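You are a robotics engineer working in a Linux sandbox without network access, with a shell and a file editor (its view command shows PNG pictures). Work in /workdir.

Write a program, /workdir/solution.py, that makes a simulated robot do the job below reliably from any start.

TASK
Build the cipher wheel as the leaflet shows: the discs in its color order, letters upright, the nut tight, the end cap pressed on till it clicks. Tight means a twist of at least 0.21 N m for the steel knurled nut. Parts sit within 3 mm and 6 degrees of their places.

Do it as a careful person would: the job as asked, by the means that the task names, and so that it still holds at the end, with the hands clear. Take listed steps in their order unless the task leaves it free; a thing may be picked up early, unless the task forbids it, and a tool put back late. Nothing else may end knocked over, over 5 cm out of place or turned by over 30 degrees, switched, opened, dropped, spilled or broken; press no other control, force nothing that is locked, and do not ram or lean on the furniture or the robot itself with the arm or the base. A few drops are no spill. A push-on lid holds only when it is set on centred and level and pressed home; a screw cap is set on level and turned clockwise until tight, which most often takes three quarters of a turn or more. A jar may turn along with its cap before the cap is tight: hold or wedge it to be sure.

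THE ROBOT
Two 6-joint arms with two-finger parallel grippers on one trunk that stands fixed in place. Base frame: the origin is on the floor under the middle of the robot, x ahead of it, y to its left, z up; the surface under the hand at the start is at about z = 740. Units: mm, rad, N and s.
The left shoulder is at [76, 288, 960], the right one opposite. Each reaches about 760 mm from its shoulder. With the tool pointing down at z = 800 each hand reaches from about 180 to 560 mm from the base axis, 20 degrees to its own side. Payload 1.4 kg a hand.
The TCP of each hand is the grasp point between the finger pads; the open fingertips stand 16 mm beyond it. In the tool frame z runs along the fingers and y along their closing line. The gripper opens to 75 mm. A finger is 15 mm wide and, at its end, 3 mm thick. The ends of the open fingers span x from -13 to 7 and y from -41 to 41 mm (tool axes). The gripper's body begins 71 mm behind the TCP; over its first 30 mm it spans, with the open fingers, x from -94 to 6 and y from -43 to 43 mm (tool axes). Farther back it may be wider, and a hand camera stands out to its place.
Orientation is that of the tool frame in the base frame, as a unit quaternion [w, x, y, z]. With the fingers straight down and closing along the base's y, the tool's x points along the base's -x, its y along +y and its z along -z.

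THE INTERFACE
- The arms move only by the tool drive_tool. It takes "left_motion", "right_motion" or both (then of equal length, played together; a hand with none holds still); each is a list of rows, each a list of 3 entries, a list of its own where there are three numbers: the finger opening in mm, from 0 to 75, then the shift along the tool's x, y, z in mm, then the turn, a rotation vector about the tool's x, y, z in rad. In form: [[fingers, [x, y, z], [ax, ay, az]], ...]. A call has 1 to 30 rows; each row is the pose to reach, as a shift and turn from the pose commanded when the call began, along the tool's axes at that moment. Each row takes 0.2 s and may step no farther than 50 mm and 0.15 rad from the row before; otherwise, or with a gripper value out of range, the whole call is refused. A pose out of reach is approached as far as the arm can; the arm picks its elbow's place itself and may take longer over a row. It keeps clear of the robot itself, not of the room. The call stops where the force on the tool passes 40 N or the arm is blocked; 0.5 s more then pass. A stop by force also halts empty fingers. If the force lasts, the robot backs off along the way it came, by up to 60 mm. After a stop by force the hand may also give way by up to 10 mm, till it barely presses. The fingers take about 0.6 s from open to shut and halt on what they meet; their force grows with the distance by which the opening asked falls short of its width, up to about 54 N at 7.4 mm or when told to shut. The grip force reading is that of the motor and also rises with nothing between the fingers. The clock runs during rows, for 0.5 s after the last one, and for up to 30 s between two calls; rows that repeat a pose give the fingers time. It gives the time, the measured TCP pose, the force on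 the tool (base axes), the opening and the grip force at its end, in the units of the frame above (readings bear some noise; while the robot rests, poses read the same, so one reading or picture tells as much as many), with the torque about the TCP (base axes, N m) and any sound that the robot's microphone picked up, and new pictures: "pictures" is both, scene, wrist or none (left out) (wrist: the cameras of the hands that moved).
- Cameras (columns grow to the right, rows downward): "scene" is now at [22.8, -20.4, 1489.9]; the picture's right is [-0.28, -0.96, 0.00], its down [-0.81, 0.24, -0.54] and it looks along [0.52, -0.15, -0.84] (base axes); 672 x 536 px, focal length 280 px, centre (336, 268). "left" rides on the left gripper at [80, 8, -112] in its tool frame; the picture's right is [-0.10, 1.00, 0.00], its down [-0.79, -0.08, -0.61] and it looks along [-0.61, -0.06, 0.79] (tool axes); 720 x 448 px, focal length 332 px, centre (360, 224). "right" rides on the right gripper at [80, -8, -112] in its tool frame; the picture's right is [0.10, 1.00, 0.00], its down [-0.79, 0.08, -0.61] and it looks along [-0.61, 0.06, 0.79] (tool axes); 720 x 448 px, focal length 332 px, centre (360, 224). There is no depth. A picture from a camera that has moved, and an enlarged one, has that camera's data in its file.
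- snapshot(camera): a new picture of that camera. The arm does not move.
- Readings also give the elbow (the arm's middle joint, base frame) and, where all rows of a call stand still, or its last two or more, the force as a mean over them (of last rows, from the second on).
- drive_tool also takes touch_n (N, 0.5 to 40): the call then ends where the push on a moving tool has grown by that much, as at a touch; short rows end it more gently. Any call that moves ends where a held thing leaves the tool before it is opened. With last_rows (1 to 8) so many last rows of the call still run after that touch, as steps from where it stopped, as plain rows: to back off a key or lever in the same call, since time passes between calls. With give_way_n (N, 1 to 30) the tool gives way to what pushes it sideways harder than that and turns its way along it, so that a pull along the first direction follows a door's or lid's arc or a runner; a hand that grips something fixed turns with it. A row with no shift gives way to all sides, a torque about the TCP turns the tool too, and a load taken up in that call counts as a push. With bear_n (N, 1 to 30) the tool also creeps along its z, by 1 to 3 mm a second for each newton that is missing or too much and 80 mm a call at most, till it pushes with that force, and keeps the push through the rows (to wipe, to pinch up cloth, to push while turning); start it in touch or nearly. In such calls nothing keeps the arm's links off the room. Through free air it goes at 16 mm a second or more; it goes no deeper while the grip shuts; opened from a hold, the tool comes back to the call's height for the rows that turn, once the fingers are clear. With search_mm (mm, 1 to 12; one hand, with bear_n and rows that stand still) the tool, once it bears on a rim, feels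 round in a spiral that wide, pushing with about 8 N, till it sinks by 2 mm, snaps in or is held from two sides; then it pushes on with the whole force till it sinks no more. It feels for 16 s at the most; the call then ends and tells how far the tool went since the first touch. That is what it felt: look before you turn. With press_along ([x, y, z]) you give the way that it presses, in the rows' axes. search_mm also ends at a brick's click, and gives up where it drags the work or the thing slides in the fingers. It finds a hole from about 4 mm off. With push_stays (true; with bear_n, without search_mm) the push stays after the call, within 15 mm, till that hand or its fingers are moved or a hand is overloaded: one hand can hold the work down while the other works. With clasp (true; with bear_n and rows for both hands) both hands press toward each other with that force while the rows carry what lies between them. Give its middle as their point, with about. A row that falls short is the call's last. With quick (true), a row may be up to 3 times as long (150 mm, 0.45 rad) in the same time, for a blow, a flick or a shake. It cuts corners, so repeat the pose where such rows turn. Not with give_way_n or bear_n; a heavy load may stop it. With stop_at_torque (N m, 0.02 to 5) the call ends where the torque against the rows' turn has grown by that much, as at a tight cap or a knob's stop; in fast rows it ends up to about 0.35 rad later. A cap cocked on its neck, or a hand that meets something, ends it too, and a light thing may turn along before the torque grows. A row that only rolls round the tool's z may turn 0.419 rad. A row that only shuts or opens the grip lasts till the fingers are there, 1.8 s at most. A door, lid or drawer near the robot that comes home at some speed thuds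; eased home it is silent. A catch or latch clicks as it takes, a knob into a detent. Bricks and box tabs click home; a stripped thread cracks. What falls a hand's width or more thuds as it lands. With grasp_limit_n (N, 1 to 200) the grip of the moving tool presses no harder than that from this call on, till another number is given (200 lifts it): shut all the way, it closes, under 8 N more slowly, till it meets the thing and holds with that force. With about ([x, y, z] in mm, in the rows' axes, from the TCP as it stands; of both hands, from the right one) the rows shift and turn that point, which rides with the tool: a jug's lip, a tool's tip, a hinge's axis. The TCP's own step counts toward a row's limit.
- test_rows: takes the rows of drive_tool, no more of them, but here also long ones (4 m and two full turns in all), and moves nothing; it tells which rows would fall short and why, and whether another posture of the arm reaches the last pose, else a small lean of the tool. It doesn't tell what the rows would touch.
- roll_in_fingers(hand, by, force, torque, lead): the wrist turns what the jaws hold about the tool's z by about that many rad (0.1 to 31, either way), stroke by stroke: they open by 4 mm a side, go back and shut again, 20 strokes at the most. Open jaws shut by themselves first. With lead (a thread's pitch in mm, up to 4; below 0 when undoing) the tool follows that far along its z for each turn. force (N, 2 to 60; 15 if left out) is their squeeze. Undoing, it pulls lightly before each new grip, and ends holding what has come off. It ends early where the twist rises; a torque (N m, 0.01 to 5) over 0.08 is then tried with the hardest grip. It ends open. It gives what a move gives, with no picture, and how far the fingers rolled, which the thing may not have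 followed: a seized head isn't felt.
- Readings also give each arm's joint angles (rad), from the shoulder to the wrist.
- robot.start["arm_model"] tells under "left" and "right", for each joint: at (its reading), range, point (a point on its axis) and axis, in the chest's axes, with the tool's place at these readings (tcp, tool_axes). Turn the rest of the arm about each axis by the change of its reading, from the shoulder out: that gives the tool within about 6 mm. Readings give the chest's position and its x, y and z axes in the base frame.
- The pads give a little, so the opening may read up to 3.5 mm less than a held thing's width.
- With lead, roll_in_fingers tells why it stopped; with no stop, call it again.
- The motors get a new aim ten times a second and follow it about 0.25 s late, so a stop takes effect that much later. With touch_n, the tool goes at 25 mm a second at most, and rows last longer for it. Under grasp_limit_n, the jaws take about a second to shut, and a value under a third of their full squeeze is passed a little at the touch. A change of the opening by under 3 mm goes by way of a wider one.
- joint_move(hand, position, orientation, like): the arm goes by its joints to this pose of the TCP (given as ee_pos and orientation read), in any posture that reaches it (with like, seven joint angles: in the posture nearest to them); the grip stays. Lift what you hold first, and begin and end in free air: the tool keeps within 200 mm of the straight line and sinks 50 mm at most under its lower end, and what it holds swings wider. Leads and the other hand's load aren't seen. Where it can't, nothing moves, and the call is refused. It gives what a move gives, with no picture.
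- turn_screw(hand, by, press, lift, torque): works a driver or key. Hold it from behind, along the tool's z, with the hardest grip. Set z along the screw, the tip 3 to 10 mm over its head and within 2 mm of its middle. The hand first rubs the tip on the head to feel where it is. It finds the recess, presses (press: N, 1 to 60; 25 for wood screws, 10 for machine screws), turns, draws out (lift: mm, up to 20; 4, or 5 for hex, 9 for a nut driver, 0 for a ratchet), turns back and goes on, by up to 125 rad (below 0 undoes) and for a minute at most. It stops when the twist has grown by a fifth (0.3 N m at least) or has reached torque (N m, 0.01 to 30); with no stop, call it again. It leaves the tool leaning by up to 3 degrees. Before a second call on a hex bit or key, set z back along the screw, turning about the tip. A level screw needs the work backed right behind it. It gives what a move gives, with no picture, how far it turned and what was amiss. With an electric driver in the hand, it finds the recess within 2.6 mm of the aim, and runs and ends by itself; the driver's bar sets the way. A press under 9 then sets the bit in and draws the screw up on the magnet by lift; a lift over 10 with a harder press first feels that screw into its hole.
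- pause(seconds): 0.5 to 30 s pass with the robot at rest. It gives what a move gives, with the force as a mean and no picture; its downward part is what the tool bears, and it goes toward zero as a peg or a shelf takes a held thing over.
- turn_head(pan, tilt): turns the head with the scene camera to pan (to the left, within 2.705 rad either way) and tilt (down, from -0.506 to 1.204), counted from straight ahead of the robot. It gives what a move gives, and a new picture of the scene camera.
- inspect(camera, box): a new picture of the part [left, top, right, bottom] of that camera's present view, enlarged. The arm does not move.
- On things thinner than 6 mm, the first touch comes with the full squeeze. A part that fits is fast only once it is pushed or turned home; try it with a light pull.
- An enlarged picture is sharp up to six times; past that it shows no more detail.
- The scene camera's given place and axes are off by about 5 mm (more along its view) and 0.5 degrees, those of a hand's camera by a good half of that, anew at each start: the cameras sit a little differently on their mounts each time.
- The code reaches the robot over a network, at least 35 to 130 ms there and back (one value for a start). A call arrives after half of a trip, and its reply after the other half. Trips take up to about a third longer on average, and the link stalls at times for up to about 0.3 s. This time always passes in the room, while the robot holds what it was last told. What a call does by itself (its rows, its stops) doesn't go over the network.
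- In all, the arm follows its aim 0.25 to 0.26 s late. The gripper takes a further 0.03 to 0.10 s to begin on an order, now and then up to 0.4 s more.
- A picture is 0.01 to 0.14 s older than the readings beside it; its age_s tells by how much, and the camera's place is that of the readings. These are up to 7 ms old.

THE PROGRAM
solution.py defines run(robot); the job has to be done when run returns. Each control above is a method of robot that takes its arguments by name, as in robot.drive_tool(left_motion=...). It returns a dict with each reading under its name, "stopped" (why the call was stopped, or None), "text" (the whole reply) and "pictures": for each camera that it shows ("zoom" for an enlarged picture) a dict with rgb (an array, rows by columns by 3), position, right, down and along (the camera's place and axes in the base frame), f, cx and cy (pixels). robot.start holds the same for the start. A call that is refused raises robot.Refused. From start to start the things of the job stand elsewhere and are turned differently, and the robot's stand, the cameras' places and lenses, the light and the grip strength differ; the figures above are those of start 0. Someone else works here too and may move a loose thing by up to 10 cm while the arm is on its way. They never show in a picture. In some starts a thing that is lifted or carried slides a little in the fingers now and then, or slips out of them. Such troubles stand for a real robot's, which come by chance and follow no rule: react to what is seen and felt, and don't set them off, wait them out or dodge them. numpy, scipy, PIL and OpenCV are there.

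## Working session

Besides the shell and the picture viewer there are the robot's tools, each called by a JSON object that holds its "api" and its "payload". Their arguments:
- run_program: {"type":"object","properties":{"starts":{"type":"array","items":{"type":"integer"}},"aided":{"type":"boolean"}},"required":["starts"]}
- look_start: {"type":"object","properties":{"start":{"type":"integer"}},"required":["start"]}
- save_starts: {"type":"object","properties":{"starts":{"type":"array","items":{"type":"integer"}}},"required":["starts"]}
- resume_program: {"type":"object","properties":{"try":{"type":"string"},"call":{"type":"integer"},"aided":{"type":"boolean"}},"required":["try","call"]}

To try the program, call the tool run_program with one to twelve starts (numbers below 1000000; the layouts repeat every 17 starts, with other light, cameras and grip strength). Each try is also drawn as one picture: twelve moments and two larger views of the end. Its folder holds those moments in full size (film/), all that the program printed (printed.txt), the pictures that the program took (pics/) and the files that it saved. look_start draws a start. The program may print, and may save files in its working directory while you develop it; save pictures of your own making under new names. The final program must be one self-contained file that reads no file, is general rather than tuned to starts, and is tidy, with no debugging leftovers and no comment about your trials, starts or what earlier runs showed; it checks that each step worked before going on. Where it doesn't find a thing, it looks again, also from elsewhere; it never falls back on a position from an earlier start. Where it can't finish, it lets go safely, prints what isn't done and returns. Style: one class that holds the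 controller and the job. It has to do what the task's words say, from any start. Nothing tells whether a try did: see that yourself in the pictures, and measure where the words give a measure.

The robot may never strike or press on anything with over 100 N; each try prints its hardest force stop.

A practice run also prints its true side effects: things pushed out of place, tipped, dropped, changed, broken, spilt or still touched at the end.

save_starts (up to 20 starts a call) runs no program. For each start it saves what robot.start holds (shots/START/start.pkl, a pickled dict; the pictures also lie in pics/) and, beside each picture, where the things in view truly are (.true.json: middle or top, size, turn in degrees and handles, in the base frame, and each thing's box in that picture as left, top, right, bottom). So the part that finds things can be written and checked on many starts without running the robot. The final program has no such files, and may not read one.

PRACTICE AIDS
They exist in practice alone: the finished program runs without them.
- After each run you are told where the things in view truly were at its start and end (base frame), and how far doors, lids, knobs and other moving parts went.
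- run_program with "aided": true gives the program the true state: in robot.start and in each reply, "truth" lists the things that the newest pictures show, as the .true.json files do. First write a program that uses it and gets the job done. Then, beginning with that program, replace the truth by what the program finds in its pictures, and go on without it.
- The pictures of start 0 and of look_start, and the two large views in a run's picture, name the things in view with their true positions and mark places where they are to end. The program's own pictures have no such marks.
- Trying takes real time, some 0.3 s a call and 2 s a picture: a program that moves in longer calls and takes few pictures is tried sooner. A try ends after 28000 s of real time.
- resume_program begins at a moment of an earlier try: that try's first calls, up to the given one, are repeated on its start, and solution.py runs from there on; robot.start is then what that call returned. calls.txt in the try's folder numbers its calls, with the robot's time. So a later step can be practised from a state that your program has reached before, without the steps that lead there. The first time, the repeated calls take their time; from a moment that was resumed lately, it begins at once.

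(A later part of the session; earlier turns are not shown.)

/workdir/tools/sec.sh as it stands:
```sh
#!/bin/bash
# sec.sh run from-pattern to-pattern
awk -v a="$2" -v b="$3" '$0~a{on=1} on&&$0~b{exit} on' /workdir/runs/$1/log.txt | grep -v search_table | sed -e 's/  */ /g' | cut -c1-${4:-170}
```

{"api": "run_program", "payload": {"starts": [52,36,37,38,40,42,43,44], "aided": true}}

```text
start 52: the program ran to its end; ended at 401 s after 154 calls; force stops 0; side effects: none; picture: runs/018_start52/film.png
truly, at the start (base frame, mm): green iron foot middle [358.0, 106.0, 810.0], turned -91.0 degrees; blue cipher disc middle [258.0, -102.0, 746.0], turned 61.0 degrees; yellow cipher disc middle [456.0, 332.0, 746.0], turned -151.0 degrees; red cipher disc middle [231.0, 96.0, 746.0], turned -101.0 degrees; white cipher disc middle [342.0, -38.0, 746.0], turned -135.0 degrees; purple cipher disc middle [444.0, 182.0, 746.0], turned 80.0 degrees; orange cipher disc middle [257.0, -7.0, 746.0], turned -60.0 degrees; teal cipher disc middle [348.0, 241.0, 746.0], turned 52.0 degrees; brass post middle [419.0, -33.0, 799.0], turned 83.0 degrees; brass post middle [413.0, -80.0, 799.0], turned 83.0 degrees; maple bridge middle [233.0, 199.0, 745.0], turned -72.0 degrees; steel knurled nut middle [257.0, 300.0, 747.0], turned -38.0 degrees; white end cap middle [242.0, 408.0, 750.0], turned 128.0 degrees; post holder middle [416.0, -57.0, 748.0], turned -97.0 degrees; brass thumb nut middle [325.0, 394.0, 747.0], turned 90.0 degrees; brass thumb nut middle [305.0, 448.0, 747.0], turned 90.0 degrees
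truly, at the end (base frame, mm): green iron foot middle [358.0, 106.0, 810.0], turned -91.0 degrees; blue cipher disc middle [358.0, 106.0, 763.0], turned 97.0 degrees; yellow cipher disc middle [358.0, 106.0, 775.0], turned -175.0 degrees; red cipher disc middle [357.0, 106.0, 787.0], turned -95.0 degrees; white cipher disc middle [358.0, 106.0, 799.0], turned -49.0 degrees; purple cipher disc middle [358.0, 106.0, 811.0], turned 69.0 degrees; orange cipher disc middle [358.0, 106.0, 823.0], turned -21.0 degrees; teal cipher disc middle [358.0, 106.0, 835.0], turned 27.0 degrees; brass post middle [357.0, 66.0, 800.0], turned -57.0 degrees; brass post middle [358.0, 146.0, 800.0], turned 52.0 degrees; maple bridge middle [233.0, 199.0, 745.0], turned -72.0 degrees; steel knurled nut middle [257.0, 300.0, 747.0], turned -38.0 degrees; white end cap middle [242.0, 408.0, 750.0], turned 128.0 degrees; cipher leaflet middle [359.0, -385.0, 873.0], turned -93.0 degrees; brass thumb nut middle [305.0, 448.0, 747.0], turned 90.0 degrees; brass thumb nut middle [325.0, 394.0, 747.0], turned 90.0 degrees
truly, parts that move: hole punch lever turns from 0 (shut) to 27 (open) degrees: -0 at the start, -0 to -0 on the way, -0 at the end
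Trying to put on the orange disc: the orange disc has slipped out of the fingers.
Trying to put on the bridge: the bridge is out of reach.
Trying to put on the bridge: the bridge is out of reach.
Trying to put on the bridge: the bridge is out of reach.
Trying to put on the bridge: the bridge is out of reach.
Not done: put on the bridge; put on the nut; tighten the nut; press on the end cap.

start 36: the program ran to its end; ended at 823 s after 318 calls; force stops 0; side effects: none; picture: runs/018_start36/film.png
truly, at the start (base frame, mm): green iron foot middle [548.0, -35.0, 810.0], turned -20.0 degrees; blue cipher disc middle [430.0, -152.0, 746.0], turned -30.0 degrees; yellow cipher disc middle [562.0, 246.0, 746.0], turned -174.0 degrees; red cipher disc middle [395.0, 252.0, 746.0], turned 173.0 degrees; white cipher disc middle [377.0, -59.0, 746.0], turned 4.0 degrees; purple cipher disc middle [589.0, 77.0, 746.0], turned 101.0 degrees; orange cipher disc middle [367.0, 84.0, 746.0], turned -177.0 degrees; teal cipher disc middle [411.0, 174.0, 746.0], turned 54.0 degrees; brass post middle [598.0, -134.0, 799.0], turned 75.0 degrees; brass post middle [585.0, -180.0, 799.0], turned 75.0 degrees; maple bridge middle [404.0, -230.0, 745.0], turned 178.0 degrees; steel knurled nut middle [445.0, 71.0, 747.0], turned 156.0 degrees; white end cap middle [503.0, 193.0, 750.0], turned -49.0 degrees; post holder middle [591.0, -157.0, 748.0], turned -105.0 degrees; brass thumb nut middle [475.0, 294.0, 747.0], turned 90.0 degrees; brass thumb nut middle [455.0, 348.0, 747.0], turned 90.0 degrees
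truly, at the end (base frame, mm): green iron foot middle [422.0, -23.0, 810.0], turned -20.0 degrees; blue cipher disc middle [422.0, -23.0, 763.0], turned -39.0 degrees; yellow cipher disc middle [422.0, -23.0, 787.0], turned 145.0 degrees; red cipher disc middle [422.0, -23.0, 799.0], turned -168.0 degrees; white cipher disc middle [422.0, -23.0, 811.0], turned -72.0 degrees; purple cipher disc middle [434.0, -148.0, 746.0], turned 59.0 degrees; orange cipher disc middle [422.0, -23.0, 775.0], turned 81.0 degrees; teal cipher disc middle [411.0, 174.0, 746.0], turned 54.0 degrees; brass post middle [598.0, -134.0, 799.0], turned 75.0 degrees; brass post middle [585.0, -180.0, 799.0], turned 75.0 degrees; maple bridge middle [404.0, -230.0, 745.0], turned 178.0 degrees; steel knurled nut middle [445.0, 71.0, 747.0], turned 156.0 degrees; red stamp handle middle [410.0, 470.0, 768.0], turned -90.0 degrees; cipher leaflet middle [465.0, -482.0, 873.0], turned -91.0 degrees; letter block middle [425.0, 600.0, 756.0], turned -90.0 degrees; brass thumb nut middle [455.0, 348.0, 747.0], turned 90.0 degrees
truly, parts that move: hole punch lever turns from 0 (shut) to 27 (open) degrees: -0 at the start, -0 to -0 on the way, -0 at the end; crayon case lid turns from 0 (shut) to 115 (open) degrees: -0 at the start, -0 to -0 on the way, -0 at the end
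Trying to put on the yellow disc: the yellow disc is not seen in its place.
Trying to put on the purple disc: the purple disc does not go on.
Trying to put on the purple disc: the purple disc does not go on.
Trying to put on the purple disc: the purple disc does not go on.
Trying to put on the purple disc: the purple disc does not go on.
Not done: put on the purple disc; put on the orange disc; put on the teal disc; put on the first post; put on the second post; put on the bridge; put on the nut; tighten the nut; press on the end cap.

start 37: the program ran to its end; ended at 607 s after 269 calls; force stops 0; side effects: none; picture: runs/018_start37/film.png
truly, at the start (base frame, mm): green iron foot middle [553.0, 46.0, 810.0], turned -24.0 degrees; blue cipher disc middle [355.0, -158.0, 746.0], turned 25.0 degrees; yellow cipher disc middle [325.0, 248.0, 746.0], turned 93.0 degrees; red cipher disc middle [424.0, 93.0, 746.0], turned -98.0 degrees; white cipher disc middle [537.0, -99.0, 746.0], turned -161.0 degrees; purple cipher disc middle [366.0, 170.0, 746.0], turned 69.0 degrees; orange cipher disc middle [440.0, -102.0, 746.0], turned -28.0 degrees; teal cipher disc middle [500.0, 181.0, 746.0], turned -15.0 degrees; brass post middle [438.0, 19.0, 799.0], turned 93.0 degrees; brass post middle [440.0, -29.0, 799.0], turned 93.0 degrees; maple bridge middle [346.0, -14.0, 745.0], turned -100.0 degrees; steel knurled nut middle [567.0, 298.0, 747.0], turned 120.0 degrees; white end cap middle [397.0, 287.0, 750.0], turned 85.0 degrees; post holder middle [439.0, -5.0, 748.0], turned -87.0 degrees; brass thumb nut middle [425.0, 344.0, 747.0], turned 90.0 degrees; brass thumb nut middle [405.0, 398.0, 747.0], turned 90.0 degrees
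truly, at the end (base frame, mm): green iron foot middle [472.0, 149.0, 810.0], turned -24.0 degrees; blue cipher disc middle [472.0, 149.0, 763.0], turned 65.0 degrees; yellow cipher disc middle [472.0, 149.0, 775.0], turned 93.0 degrees; red cipher disc middle [472.0, 149.0, 787.0], turned -170.0 degrees; white cipher disc middle [472.0, 149.0, 799.0], turned 144.0 degrees; purple cipher disc middle [472.0, 149.0, 811.0], turned 58.0 degrees; orange cipher disc middle [472.0, 149.0, 823.0], turned -28.0 degrees; teal cipher disc middle [472.0, 149.0, 835.0], turned -16.0 degrees; brass post middle [436.0, 166.0, 800.0], turned 120.0 degrees; brass post middle [509.0, 133.0, 800.0], turned 109.0 degrees; maple bridge middle [472.0, 150.0, 848.0], turned -25.0 degrees; steel knurled nut middle [472.0, 149.0, 860.0], turned 42.0 degrees; white end cap middle [472.0, 149.0, 881.0], turned 57.0 degrees; red stamp handle middle [360.0, 520.0, 768.0], turned -90.0 degrees; cipher leaflet middle [447.0, -432.0, 873.0], turned -95.0 degrees; brass thumb nut middle [405.0, 398.0, 747.0], turned 90.0 degrees
truly, parts that move: hole punch lever turns from 0 (shut) to 27 (open) degrees: -0 at the start, -0 to -0 on the way, -0 at the end; crayon case lid turns from 0 (shut) to 115 (open) degrees: -0 at the start, -0 to -0 on the way, -0 at the end
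The cipher wheel is built.

start 38: the program ran to its end; ended at 551 s after 225 calls; force stops 0; side effects: none; picture: runs/018_start38/film.png
truly, at the start (base frame, mm): green iron foot middle [403.0, 101.0, 810.0], turned 179.0 degrees; blue cipher disc middle [238.0, -113.0, 746.0], turned 87.0 degrees; yellow cipher disc middle [414.0, 255.0, 746.0], turned -176.0 degrees; red cipher disc middle [461.0, 372.0, 746.0], turned 97.0 degrees; white cipher disc middle [353.0, -102.0, 746.0], turned -141.0 degrees; purple cipher disc middle [277.0, 279.0, 746.0], turned 2.0 degrees; orange cipher disc middle [299.0, -14.0, 746.0], turned -21.0 degrees; teal cipher disc middle [223.0, 128.0, 746.0], turned 1.0 degrees; brass post middle [449.0, -31.0, 799.0], turned 108.0 degrees; brass post middle [463.0, -77.0, 799.0], turned 108.0 degrees; maple bridge middle [302.0, 91.0, 745.0], turned -87.0 degrees; steel knurled nut middle [314.0, 188.0, 747.0], turned 59.0 degrees; white end cap middle [403.0, 306.0, 750.0], turned 92.0 degrees; brass thumb nut middle [325.0, 394.0, 747.0], turned 90.0 degrees; post holder middle [456.0, -54.0, 748.0], turned -72.0 degrees; brass thumb nut middle [305.0, 448.0, 747.0], turned 90.0 degrees
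truly, at the end (base frame, mm): green iron foot middle [403.0, 102.0, 810.0], turned 178.0 degrees; blue cipher disc middle [403.0, 102.0, 763.0], turned 25.0 degrees; yellow cipher disc middle [403.0, 102.0, 775.0], turned -179.0 degrees; red cipher disc middle [403.0, 102.0, 787.0], turned 61.0 degrees; white cipher disc middle [403.0, 102.0, 799.0], turned -163.0 degrees; purple cipher disc middle [403.0, 102.0, 811.0], turned 20.0 degrees; orange cipher disc middle [403.0, 102.0, 823.0], turned -33.0 degrees; teal cipher disc middle [404.0, 102.0, 835.0], turned -40.0 degrees; brass post middle [363.0, 104.0, 800.0], turned 146.0 degrees; brass post middle [443.0, 100.0, 800.0], turned 151.0 degrees; maple bridge middle [403.0, 102.0, 848.0], turned -4.0 degrees; steel knurled nut middle [403.0, 102.0, 860.0], turned -21.0 degrees; white end cap middle [403.0, 102.0, 881.0], turned 72.0 degrees; cipher leaflet middle [328.0, -380.0, 873.0], turned -89.0 degrees; brass thumb nut middle [305.0, 448.0, 747.0], turned 90.0 degrees; red stamp handle middle [260.0, 570.0, 768.0], turned -90.0 degrees
truly, parts that move: hole punch lever turns from 0 (shut) to 27 (open) degrees: -0 at the start, -0 to -0 on the way, -0 at the end; crayon case lid turns from 0 (shut) to 115 (open) degrees: -0 at the start, -0 to -0 on the way, -0 at the end
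Trying to put on the teal disc: the teal disc is not where it was seen.
Trying to put on the teal disc: the teal disc is not where it was seen.
The cipher wheel is built.

start 40: the program ran to its end; ended at 339 s after 131 calls; force stops 0; side effects: none; picture: runs/018_start40/film.png
truly, at the start (base frame, mm): green iron foot middle [520.0, -5.0, 810.0], turned -62.0 degrees; blue cipher disc middle [329.0, -222.0, 746.0], turned 96.0 degrees; yellow cipher disc middle [515.0, 191.0, 746.0], turned -105.0 degrees; red cipher disc middle [537.0, 306.0, 746.0], turned 106.0 degrees; white cipher disc middle [337.0, -151.0, 746.0], turned -89.0 degrees; purple cipher disc middle [491.0, 111.0, 746.0], turned 12.0 degrees; orange cipher disc middle [456.0, -204.0, 746.0], turned -94.0 degrees; teal cipher disc middle [395.0, 230.0, 746.0], turned -109.0 degrees; brass post middle [517.0, -132.0, 799.0], turned 101.0 degrees; brass post middle [526.0, -179.0, 799.0], turned 101.0 degrees; maple bridge middle [371.0, -27.0, 745.0], turned 98.0 degrees; steel knurled nut middle [390.0, 82.0, 747.0], turned 177.0 degrees; white end cap middle [324.0, -53.0, 750.0], turned -22.0 degrees; brass thumb nut middle [425.0, 294.0, 747.0], turned 90.0 degrees; brass thumb nut middle [405.0, 348.0, 747.0], turned 90.0 degrees; letter block middle [480.0, 340.0, 756.0], turned -87.0 degrees
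truly, at the end (base frame, mm): green iron foot middle [440.0, 8.0, 810.0], turned -62.0 degrees; blue cipher disc middle [463.0, -9.0, 763.0], turned -168.0 degrees; yellow cipher disc middle [515.0, 191.0, 746.0], turned -105.0 degrees; red cipher disc middle [537.0, 306.0, 746.0], turned 106.0 degrees; white cipher disc middle [337.0, -151.0, 746.0], turned -89.0 degrees; purple cipher disc middle [491.0, 111.0, 746.0], turned 12.0 degrees; orange cipher disc middle [456.0, -204.0, 746.0], turned -94.0 degrees; teal cipher disc middle [395.0, 230.0, 746.0], turned -109.0 degrees; brass post middle [517.0, -132.0, 799.0], turned 101.0 degrees; brass post middle [526.0, -179.0, 799.0], turned 101.0 degrees; maple bridge middle [371.0, -27.0, 745.0], turned 98.0 degrees; steel knurled nut middle [390.0, 82.0, 747.0], turned 177.0 degrees; white end cap middle [324.0, -53.0, 750.0], turned -22.0 degrees; red stamp handle middle [360.0, 470.0, 768.0], turned -90.0 degrees; cipher leaflet middle [437.0, -477.0, 873.0], turned -90.0 degrees; letter block middle [375.0, 600.0, 756.0], turned -90.0 degrees
truly, parts that move: crayon case lid turns from 0 (shut) to 115 (open) degrees: -0 at the start, -0 to -0 on the way, -0 at the end; hole punch lever turns from 0 (shut) to 27 (open) degrees: -0 at the start, -0 to -0 on the way, -0 at the end
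Trying to put on the blue disc: the blue disc is not seen in its place.
Trying to put on the blue disc: the blue disc is not to be seen.
Trying to put on the blue disc: the blue disc is not to be seen.
Trying to put on the blue disc: the blue disc is not to be seen.
Not done: put on the blue disc; put on the yellow disc; put on the red disc; put on the white disc; put on the purple disc; put on the orange disc; put on the teal disc; put on the first post; put on the second post; put on the bridge; put on the nut; tighten the nut; press on the end cap.

start 42: the program ran to its end; ended at 659 s after 274 calls; force stops 0; side effects: none; picture: runs/018_start42/film.png
truly, at the start (base frame, mm): green iron foot middle [567.0, -45.0, 810.0], turned -52.0 degrees; blue cipher disc middle [373.0, -86.0, 746.0], turned 165.0 degrees; yellow cipher disc middle [587.0, 189.0, 746.0], turned 124.0 degrees; red cipher disc middle [410.0, -182.0, 746.0], turned 79.0 degrees; white cipher disc middle [412.0, -260.0, 746.0], turned -95.0 degrees; purple cipher disc middle [612.0, 75.0, 746.0], turned 151.0 degrees; orange cipher disc middle [493.0, -217.0, 746.0], turned 103.0 degrees; teal cipher disc middle [424.0, 87.0, 746.0], turned -13.0 degrees; brass post middle [606.0, -164.0, 799.0], turned 71.0 degrees; brass post middle [590.0, -209.0, 799.0], turned 71.0 degrees; maple bridge middle [453.0, -83.0, 745.0], turned -101.0 degrees; steel knurled nut middle [518.0, 60.0, 747.0], turned -94.0 degrees; white end cap middle [441.0, 145.0, 750.0], turned -76.0 degrees; red stamp handle middle [410.0, 420.0, 768.0], turned -90.0 degrees; letter block middle [425.0, 550.0, 756.0], turned -90.0 degrees; letter frame middle [474.0, 420.0, 765.0], turned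 -90.0 degrees
truly, at the end (base frame, mm): green iron foot middle [427.0, -38.0, 810.0], turned -51.0 degrees; blue cipher disc middle [427.0, -38.0, 763.0], turned 160.0 degrees; yellow cipher disc middle [427.0, -37.0, 775.0], turned 100.0 degrees; red cipher disc middle [427.0, -37.0, 787.0], turned 84.0 degrees; white cipher disc middle [427.0, -37.0, 799.0], turned -99.0 degrees; purple cipher disc middle [427.0, -38.0, 811.0], turned 116.0 degrees; orange cipher disc middle [427.0, -38.0, 823.0], turned 118.0 degrees; teal cipher disc middle [427.0, -38.0, 835.0], turned -18.0 degrees; brass post middle [402.0, -7.0, 800.0], turned 0.0 degrees; brass post middle [452.0, -69.0, 800.0], turned 20.0 degrees; maple bridge middle [427.0, -38.0, 848.0], turned 128.0 degrees; steel knurled nut middle [427.0, -38.0, 860.0], turned -166.0 degrees; white end cap middle [427.0, -38.0, 881.0], turned -79.0 degrees; red stamp handle middle [410.0, 420.0, 768.0], turned -90.0 degrees; letter block middle [425.0, 550.0, 756.0], turned -90.0 degrees; cipher leaflet middle [481.0, -538.0, 873.0], turned -89.0 degrees
truly, parts that move: hole punch lever turns from 0 (shut) to 27 (open) degrees: -0 at the start, -0 to -0 on the way, -0 at the end; crayon case lid turns from 0 (shut) to 115 (open) degrees: -0 at the start, -0 to -0 on the way, -0 at the end
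Trying to put on the bridge: the bridge has slipped out of the fingers.
Trying to put on the nut: the nut has slipped out of the fingers.
The cipher wheel is built.

start 43: the program ran to its end; ended at 782 s after 352 calls; force stops 1, the hardest at 46 N; side effects: none; picture: runs/018_start43/film.png
truly, at the start (base frame, mm): green iron foot middle [477.0, 2.0, 810.0], turned 8.0 degrees; blue cipher disc middle [272.0, -180.0, 746.0], turned -93.0 degrees; yellow cipher disc middle [518.0, 212.0, 746.0], turned 65.0 degrees; red cipher disc middle [301.0, 163.0, 746.0], turned -120.0 degrees; white cipher disc middle [344.0, -171.0, 746.0], turned -86.0 degrees; purple cipher disc middle [519.0, 104.0, 746.0], turned -124.0 degrees; orange cipher disc middle [338.0, -84.0, 746.0], turned -169.0 degrees; teal cipher disc middle [374.0, 249.0, 746.0], turned 89.0 degrees; brass post middle [427.0, -119.0, 799.0], turned 80.0 degrees; brass post middle [419.0, -166.0, 799.0], turned 80.0 degrees; maple bridge middle [434.0, 147.0, 745.0], turned -98.0 degrees; steel knurled nut middle [264.0, 267.0, 747.0], turned 167.0 degrees; white end cap middle [492.0, 325.0, 750.0], turned 76.0 degrees; cipher leaflet middle [396.0, -439.0, 873.0], turned -90.0 degrees; brass thumb nut middle [375.0, 344.0, 747.0], turned 90.0 degrees; brass thumb nut middle [355.0, 398.0, 747.0], turned 90.0 degrees
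truly, at the end (base frame, mm): green iron foot middle [369.0, 79.0, 810.0], turned 18.0 degrees; blue cipher disc middle [369.0, 79.0, 763.0], turned 51.0 degrees; yellow cipher disc middle [369.0, 79.0, 775.0], turned 32.0 degrees; red cipher disc middle [369.0, 79.0, 787.0], turned -118.0 degrees; white cipher disc middle [369.0, 79.0, 799.0], turned -32.0 degrees; purple cipher disc middle [369.0, 79.0, 811.0], turned -111.0 degrees; orange cipher disc middle [369.0, 79.0, 823.0], turned -113.0 degrees; teal cipher disc middle [369.0, 79.0, 835.0], turned 103.0 degrees; brass post middle [331.0, 67.0, 800.0], turned 74.0 degrees; brass post middle [407.0, 92.0, 800.0], turned 94.0 degrees; maple bridge middle [460.0, 228.0, 745.0], turned -9.0 degrees; steel knurled nut middle [264.0, 267.0, 747.0], turned 167.0 degrees; white end cap middle [492.0, 325.0, 750.0], turned 76.0 degrees; red stamp handle middle [310.0, 520.0, 768.0], turned -90.0 degrees; cipher leaflet middle [396.0, -440.0, 873.0], turned -90.0 degrees; brass thumb nut middle [355.0, 398.0, 747.0], turned 90.0 degrees
truly, parts that move: crayon case lid turns from 0 (shut) to 115 (open) degrees: -0 at the start, -0 to -0 on the way, -0 at the end; hole punch lever turns from 0 (shut) to 27 (open) degrees: -0 at the start, -0 to -0 on the way, -0 at the end
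Trying to set the foot within reach: something is under the foot.
Trying to set the foot within reach: the left arm does not get where it is sent.
Trying to set the foot within reach: the foot has slipped out of the fingers.
Trying to put on the bridge: the fingers do not get down beside the bridge.
Trying to put on the bridge: the bridge has slipped out of the fingers.
Trying to put on the bridge: the bridge does not go on.
Trying to put on the bridge: the bridge does not go on.
Not done: put on the bridge; put on the nut; tighten the nut; press on the end cap.

start 44: the program ran to its end; ended at 687 s after 249 calls; force stops 0; side effects: none; picture: runs/018_start44/film.png
truly, at the start (base frame, mm): green iron foot middle [485.0, -5.0, 810.0], turned -90.0 degrees; blue cipher disc middle [359.0, 86.0, 746.0], turned 117.0 degrees; yellow cipher disc middle [545.0, 227.0, 746.0], turned -164.0 degrees; red cipher disc middle [440.0, 115.0, 746.0], turned -176.0 degrees; white cipher disc middle [441.0, -136.0, 746.0], turned -129.0 degrees; purple cipher disc middle [549.0, 133.0, 746.0], turned -15.0 degrees; orange cipher disc middle [366.0, -170.0, 746.0], turned -14.0 degrees; teal cipher disc middle [370.0, 179.0, 746.0], turned 170.0 degrees; brass post middle [515.0, -133.0, 799.0], turned 84.0 degrees; brass post middle [510.0, -181.0, 799.0], turned 84.0 degrees; maple bridge middle [363.0, -25.0, 745.0], turned -132.0 degrees; steel knurled nut middle [557.0, 56.0, 747.0], turned -90.0 degrees; white end cap middle [366.0, 250.0, 750.0], turned -178.0 degrees; post holder middle [512.0, -157.0, 748.0], turned -96.0 degrees; brass thumb nut middle [425.0, 294.0, 747.0], turned 90.0 degrees; cipher leaflet middle [436.0, -472.0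, 873.0], turned -96.0 degrees
truly, at the end (base frame, mm): green iron foot middle [417.0, -6.0, 810.0], turned -89.0 degrees; blue cipher disc middle [417.0, -6.0, 763.0], turned 119.0 degrees; yellow cipher disc middle [417.0, -6.0, 775.0], turned -162.0 degrees; red cipher disc middle [417.0, -6.0, 787.0], turned -174.0 degrees; white cipher disc middle [417.0, -6.0, 799.0], turned -98.0 degrees; purple cipher disc middle [417.0, -6.0, 811.0], turned -31.0 degrees; orange cipher disc middle [417.0, -6.0, 823.0], turned 100.0 degrees; teal cipher disc middle [417.0, -6.0, 835.0], turned 177.0 degrees; brass post middle [418.0, -46.0, 800.0], turned 169.0 degrees; brass post middle [417.0, 34.0, 800.0], turned -145.0 degrees; maple bridge middle [417.0, -6.0, 848.0], turned -90.0 degrees; steel knurled nut middle [417.0, -6.0, 860.0], turned 161.0 degrees; white end cap middle [417.0, -6.0, 881.0], turned 161.0 degrees; red stamp handle middle [360.0, 470.0, 768.0], turned -90.0 degrees; cipher leaflet middle [436.0, -472.0, 873.0], turned -96.0 degrees; brass thumb nut middle [405.0, 348.0, 747.0], turned 90.0 degrees
truly, parts that move: hole punch lever turns from 0 (shut) to 27 (open) degrees: -0 at the start, -0 to -0 on the way, -0 at the end; crayon case lid turns from 0 (shut) to 115 (open) degrees: -0 at the start, -0 to -0 on the way, -0 at the end
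The cipher wheel is built.
```

```bash
cd /workdir && tools/sec.sh 018_start40 'add blue' 'survey' 220 | head -70
```

```text
 24 68.5 == add blue disc
 24 68.5 plan right cost 4.0 tilt 0 take yaw 60
 25 75.0 drive r 15 [ 325.1 -225.6 803.9] gap 66.1 F [0.3, -0.6, -0.3] M [0.02, 0.04, -0.01] 
 25 75.0 locate blue m 0.76 q 0.84 d [ 3.6 1.5 -2.6] yaw 0.0 lean [ 0. -0.1] 0.2s
 25 75.0 - grasp right blue disc
 26 76.2 drive r 2 [ 327.8 -222.7 777.4] gap 66.1 F [-1.0, -0.5, -0.1] M [0.0, 0.0, 0.01] 
 27 78.1 drive r 6 {'touch_n': 4} [ 325.7 -222.3 755.5] gap 66.1 F [1.1, -0.1, 2.0] M [0.08, 0.09, -0.02] TOUCH row 6 
 27 78.1 locate blue m 0.70 q 0.78 d [ 0.2 1.2 -0.1] yaw 0.0 lean [ 0.3 -0.2] 0.2s
 28 80.0 drive r 2 [ 329.3 -223.5 759.1] gap 46.9 F [0.4, -0.1, -0.5] M [-0.01, 0.0, 0.0] 
 29 81.4 drive r 4 [ 329.1 -222.6 787.1] gap 46.9 F [-0.2, 0.7, -0.1] M [0.03, 0.02, -0.02] 
 29 81.4 fit_held m 0.65 q 0.71 d [ 0.5 -0. -1.1] rot [-0.1 0.6 0. ] 0.3s
 29 81.4 put yaw (149, 2.6)
 30 92.3 drive r 19 [442. 9.7 919.5] gap 46.9 F [0.8, 0.3, 0.9] M [0.02, 0.0, -0.04] 
 30 92.3 - line_up right blue disc
 30 92.3 fit_held m 0.48 q 0.62 d [-0. 0.2 0.2] rot [-0. 0.1 -0. ] 0.3s
 30 92.3 locate green m 0.64 q 0.78 d [-3.2 2.5 0.9] yaw 0.1 lean [ 1.6 -0.9] 0.4s
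 30 92.3 OVER est [ -2.3 0.9 160.5] true [ 0. -1. 159.] tilt 1 ERR [-2.5 2. 1.5]
 31 94.2 drive r 3 [446.2 7.6 905.3] gap 46.9 F [-1.4, -1.5, -0.5] M [-0.01, 0.0, -0.02] 
 31 94.2 fit_held m 0.50 q 0.59 d [-0. 0.2 0.2] rot [-0. 0.1 0. ] 0.3s
 31 94.2 locate green m 0.71 q 0.80 d [-1.3 0.5 -1.4] yaw -0.2 lean [ 2.5 -0.4] 0.3s
 31 94.2 OVER est [ -3.8 -0.4 147.7] true [ 4. -3. 145.] tilt 1 ERR [-8.1 2.7 2.7]
 32 96.0 drive r 3 [450.9 7.6 904.4] gap 46.9 F [-1.8, -0.3, -2.4] M [0.02, 0.0, -0.01] 
 32 96.0 fit_held m 0.46 q 0.54 d [-0. 0.2 0.1] rot [-0. 0. -0.] 0.3s
 32 96.0 locate green m 0.70 q 0.78 d [-0.6 -0.3 -0.6] yaw 0.0 lean [ 1.8 -0.6] 0.2s
 32 96.0 OVER est [ -4. 1.8 147.5] true [ 7. -2. 142.] tilt 4 ERR [-11.2 3.8 5.5]
 33 97.6 drive r 2 [454.3 4.1 902.5] gap 46.9 F [1.0, 1.2, -0.2] M [-0.01, -0.01, -0.01] 
 33 97.6 fit_held m 0.51 q 0.57 d [-0. 0.2 0.1] rot [-0. 0.1 0. ] 0.3s
 33 97.6 locate green m 0.71 q 0.81 d [-0. 0.6 -0.5] yaw -0.2 lean [ 1.2 -0.6] 0.2s
 33 97.6 OVER est [ -3.7 -0.7 146.1] true [ 11. -6. 140.] tilt 4 ERR [-15. 5.4 6.1]
 34 99.2 drive r 2 [457.6 5.2 902.5] gap 46.9 F [-2.9, -2.1, -1.0] M [0.01, -0.06, -0.03] 
 34 99.2 fit_held m 0.47 q 0.53 d [-0. 0.1 0.2] rot [-0. 0.1 0. ] 0.3s
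 34 99.2 locate green m 0.68 q 0.79 d [-0.6 -0.3 -1.8] yaw 0.1 lean [ 0.8 -0. ] 0.3s
 34 99.2 OVER est [ -1.7 0.7 147.9] true [ 14. -5. 141.] tilt 4 ERR [-16.1 5.8 6.9]
 35 100.8 drive r 4 [457.1 4.3 900.3] gap 46.9 F [1.8, 1.5, 2.0] M [0.03, 0.02, 0.0] ['right hand out of reach, approached as far as the arm can: row 2 (row 2: joint 4 at its end (1 is at the shoulder); short by 4.0 mm a
 35 100.8 fit_held m 0.44 q 0.52 d [-0. 0.2 0.1] rot [-0. 0.1 0. ] 0.3s
 35 100.8 locate green m 0.66 q 0.76 d [-0.2 0.8 1.1] yaw -0.1 lean [ 0.5 -0.4] 0.3s
 35 100.8 OVER est [ -3.2 -0.1 144.6] true [ 14. -6. 138.] tilt 4 ERR [-17.7 6.1 6.6]
 36 102.4 drive r 4 [456.9 2.4 900.1] gap 46.9 F [1.0, 2.2, 0.8] M [0.01, 0.01, 0.02] ['right hand out of reach, approached as far as the arm can: row 2 (row 2: joint 4 at its end (1 is at the shoulder); short by 4.0 mm 
 36 102.4 - lower_in right blue disc
 37 103.5 drive r 16 {'touch_n': 5} [456.8 2.9 900.4] gap 46.9 F [-2.7, -2.6, -1.8] M [0.03, 0.01, 0.03] TOUCH row 3 
 38 104.8 drive r 16 {'touch_n': 9} [457.2 3.4 899.4] gap 46.7 F [-1.8, -0.8, -0.6] M [-0.02, -0.01, -0.04] TOUCH row 3 
 39 105.7 drive r 2 [455.2 3.5 902.3] gap 46.7 F [0.2, -0.3, -0.8] M [0.01, 0.02, 0.04] 
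 39 105.7 - line_up right blue disc
 39 105.7 fit_held m 0.48 q 0.51 d [-0. 0.1 -0.1] rot [-0. -0.3 0. ] 0.3s
 39 105.7 locate green m 0.69 q 0.75 d [-0.9 1. 0.4] yaw 0.2 lean [ 0.1 -0.4] 0.3s
 39 105.7 OVER est [ -4.8 -0.6 146.4] true [ 13. -7. 139.] tilt 6 ERR [-18.1 6.5 7.4]
 40 107.5 drive r 4 [455.2 2.6 902.6] gap 46.7 F [-3.0, -2.4, -0.9] M [0.05, 0.02, -0.02] ['right hand out of reach, approached as far as the arm can: row 2 (row 2: joint 4 at its end (1 is at the shoulder); short by 5.0
 40 107.5 fit_held m 0.49 q 0.51 d [-0. 0.1 -0. ] rot [-0. -0.3 0. ] 0.3s
 40 107.5 locate green m 0.70 q 0.76 d [ 1. -1.6 -0.3] yaw -0.1 lean [0.1 0.1] 0.2s
 40 107.5 OVER est [ -6.2 0. 147. ] true [ 12. -7. 140.] tilt 6 ERR [-18.5 7.1 7. ]
 41 108.8 drive r 3 [455.1 2.1 902.1] gap 46.7 F [-2.6, -1.2, -1.1] M [0.02, 0.0, 0.03] ['right hand out of reach, approached as far as the arm can: row 1 (row 1: joint 4 at its end (1 is at the shoulder); short by 5.0 m
 41 108.8 fit_held m 0.49 q 0.51 d [-0. 0.2 -0. ] rot [-0. -0.3 -0. ] 0.2s
 41 108.8 locate green m 0.69 q 0.76 d [0.3 1.2 0.9] yaw 0.1 lean [-0.1 -0.3] 0.2s
 41 108.8 OVER est [ -6.5 -0.9 145.5] true [ 12. -8. 139.] tilt 6 ERR [-18.8 7.1 6.5]
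 42 110.1 drive r 3 [455.7 2.2 902.7] gap 46.7 F [-1.0, -0.4, 0.0] M [0.03, -0.01, 0.01] ['right hand out of reach, approached as far as the arm can: row 1 (row 1: joint 4 at its end (1 is at the shoulder); short by 4.0 
 42 110.1 fit_held m 0.48 q 0.50 d [-0. 0.1 -0.1] rot [-0. -0.3 -0. ] 0.2s
 42 110.1 locate green m 0.70 q 0.76 d [-0.2 -0.7 -0.9] yaw -0.1 lean [ 0.1 -0.1] 0.2s
 42 110.1 OVER est [ -6.1 0.3 147.1] true [ 12. -7. 140.] tilt 7 ERR [-18.4 7.3 7.1]
 43 111.6 drive r 2 [460.5 -0.2 901.6] gap 46.7 F [-1.8, -1.1, -1.1] M [-0.01, 0.0, -0.04] 
 43 111.6 fit_held m 0.47 q 0.52 d [-0.1 0.1 -0.1] rot [-0. -0.3 0. ] 0.2s
 43 111.6 locate green m 0.66 q 0.70 d [-0.8 0.1 -1.1] yaw -0.1 lean [ 0.8 -0.3] 0.2s
 43 111.6 OVER est [ -2.7 -1.4 147.1] true [ 17. -10. 139.] tilt 7 ERR [-20.1 8.6 8.1]
 44 112.9 drive r 2 [460.5 -0.2 901.6] gap 46.7 F [-2.1, -0.9, -0.3] M [0.01, -0.01, -0.03] ['right hand out of reach, approached as far as the arm can: row 1 (row 1: joint 4 at its end (1 is at the shoulder); short by 5
 44 112.9 fit_held m 0.49 q 0.51 d [-0. 0.1 -0.1] rot [-0. -0.4 0. ] 0.2s
 44 112.9 locate green m 0.65 q 0.68 d [-0.1 -0. 0. ] yaw -0.0 lean [ 0.2 -0.1] 0.2s
 44 112.9 OVER est [ -3.2 -1.2 147.1] true [ 17. -10. 139.] tilt 7 ERR [-20.6 8.8 8.1]
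 45 114.5 drive r 2 [462.7 0.4 899.7] gap 46.7 F [2.2, 2.4, 0.5] M [0.03, -0.03, -0.01] 
 45 114.5 - lower_in right blue disc
 46 115.7 drive r 16 {'touch_n': 5} [463.1 1.4 898.8] gap 46.7 F [-1.3, -0.9, 0.9] M [0.02, -0.02, -0.01] TOUCH row 3 
 47 117.3 drive r 16 {'touch_n': 9} [463.9 1.9 887.5] gap 45.7 F [2.8, 1.5, 2.9] M [-0.03, 0.08, 0.02] TOUCH row 5 
```

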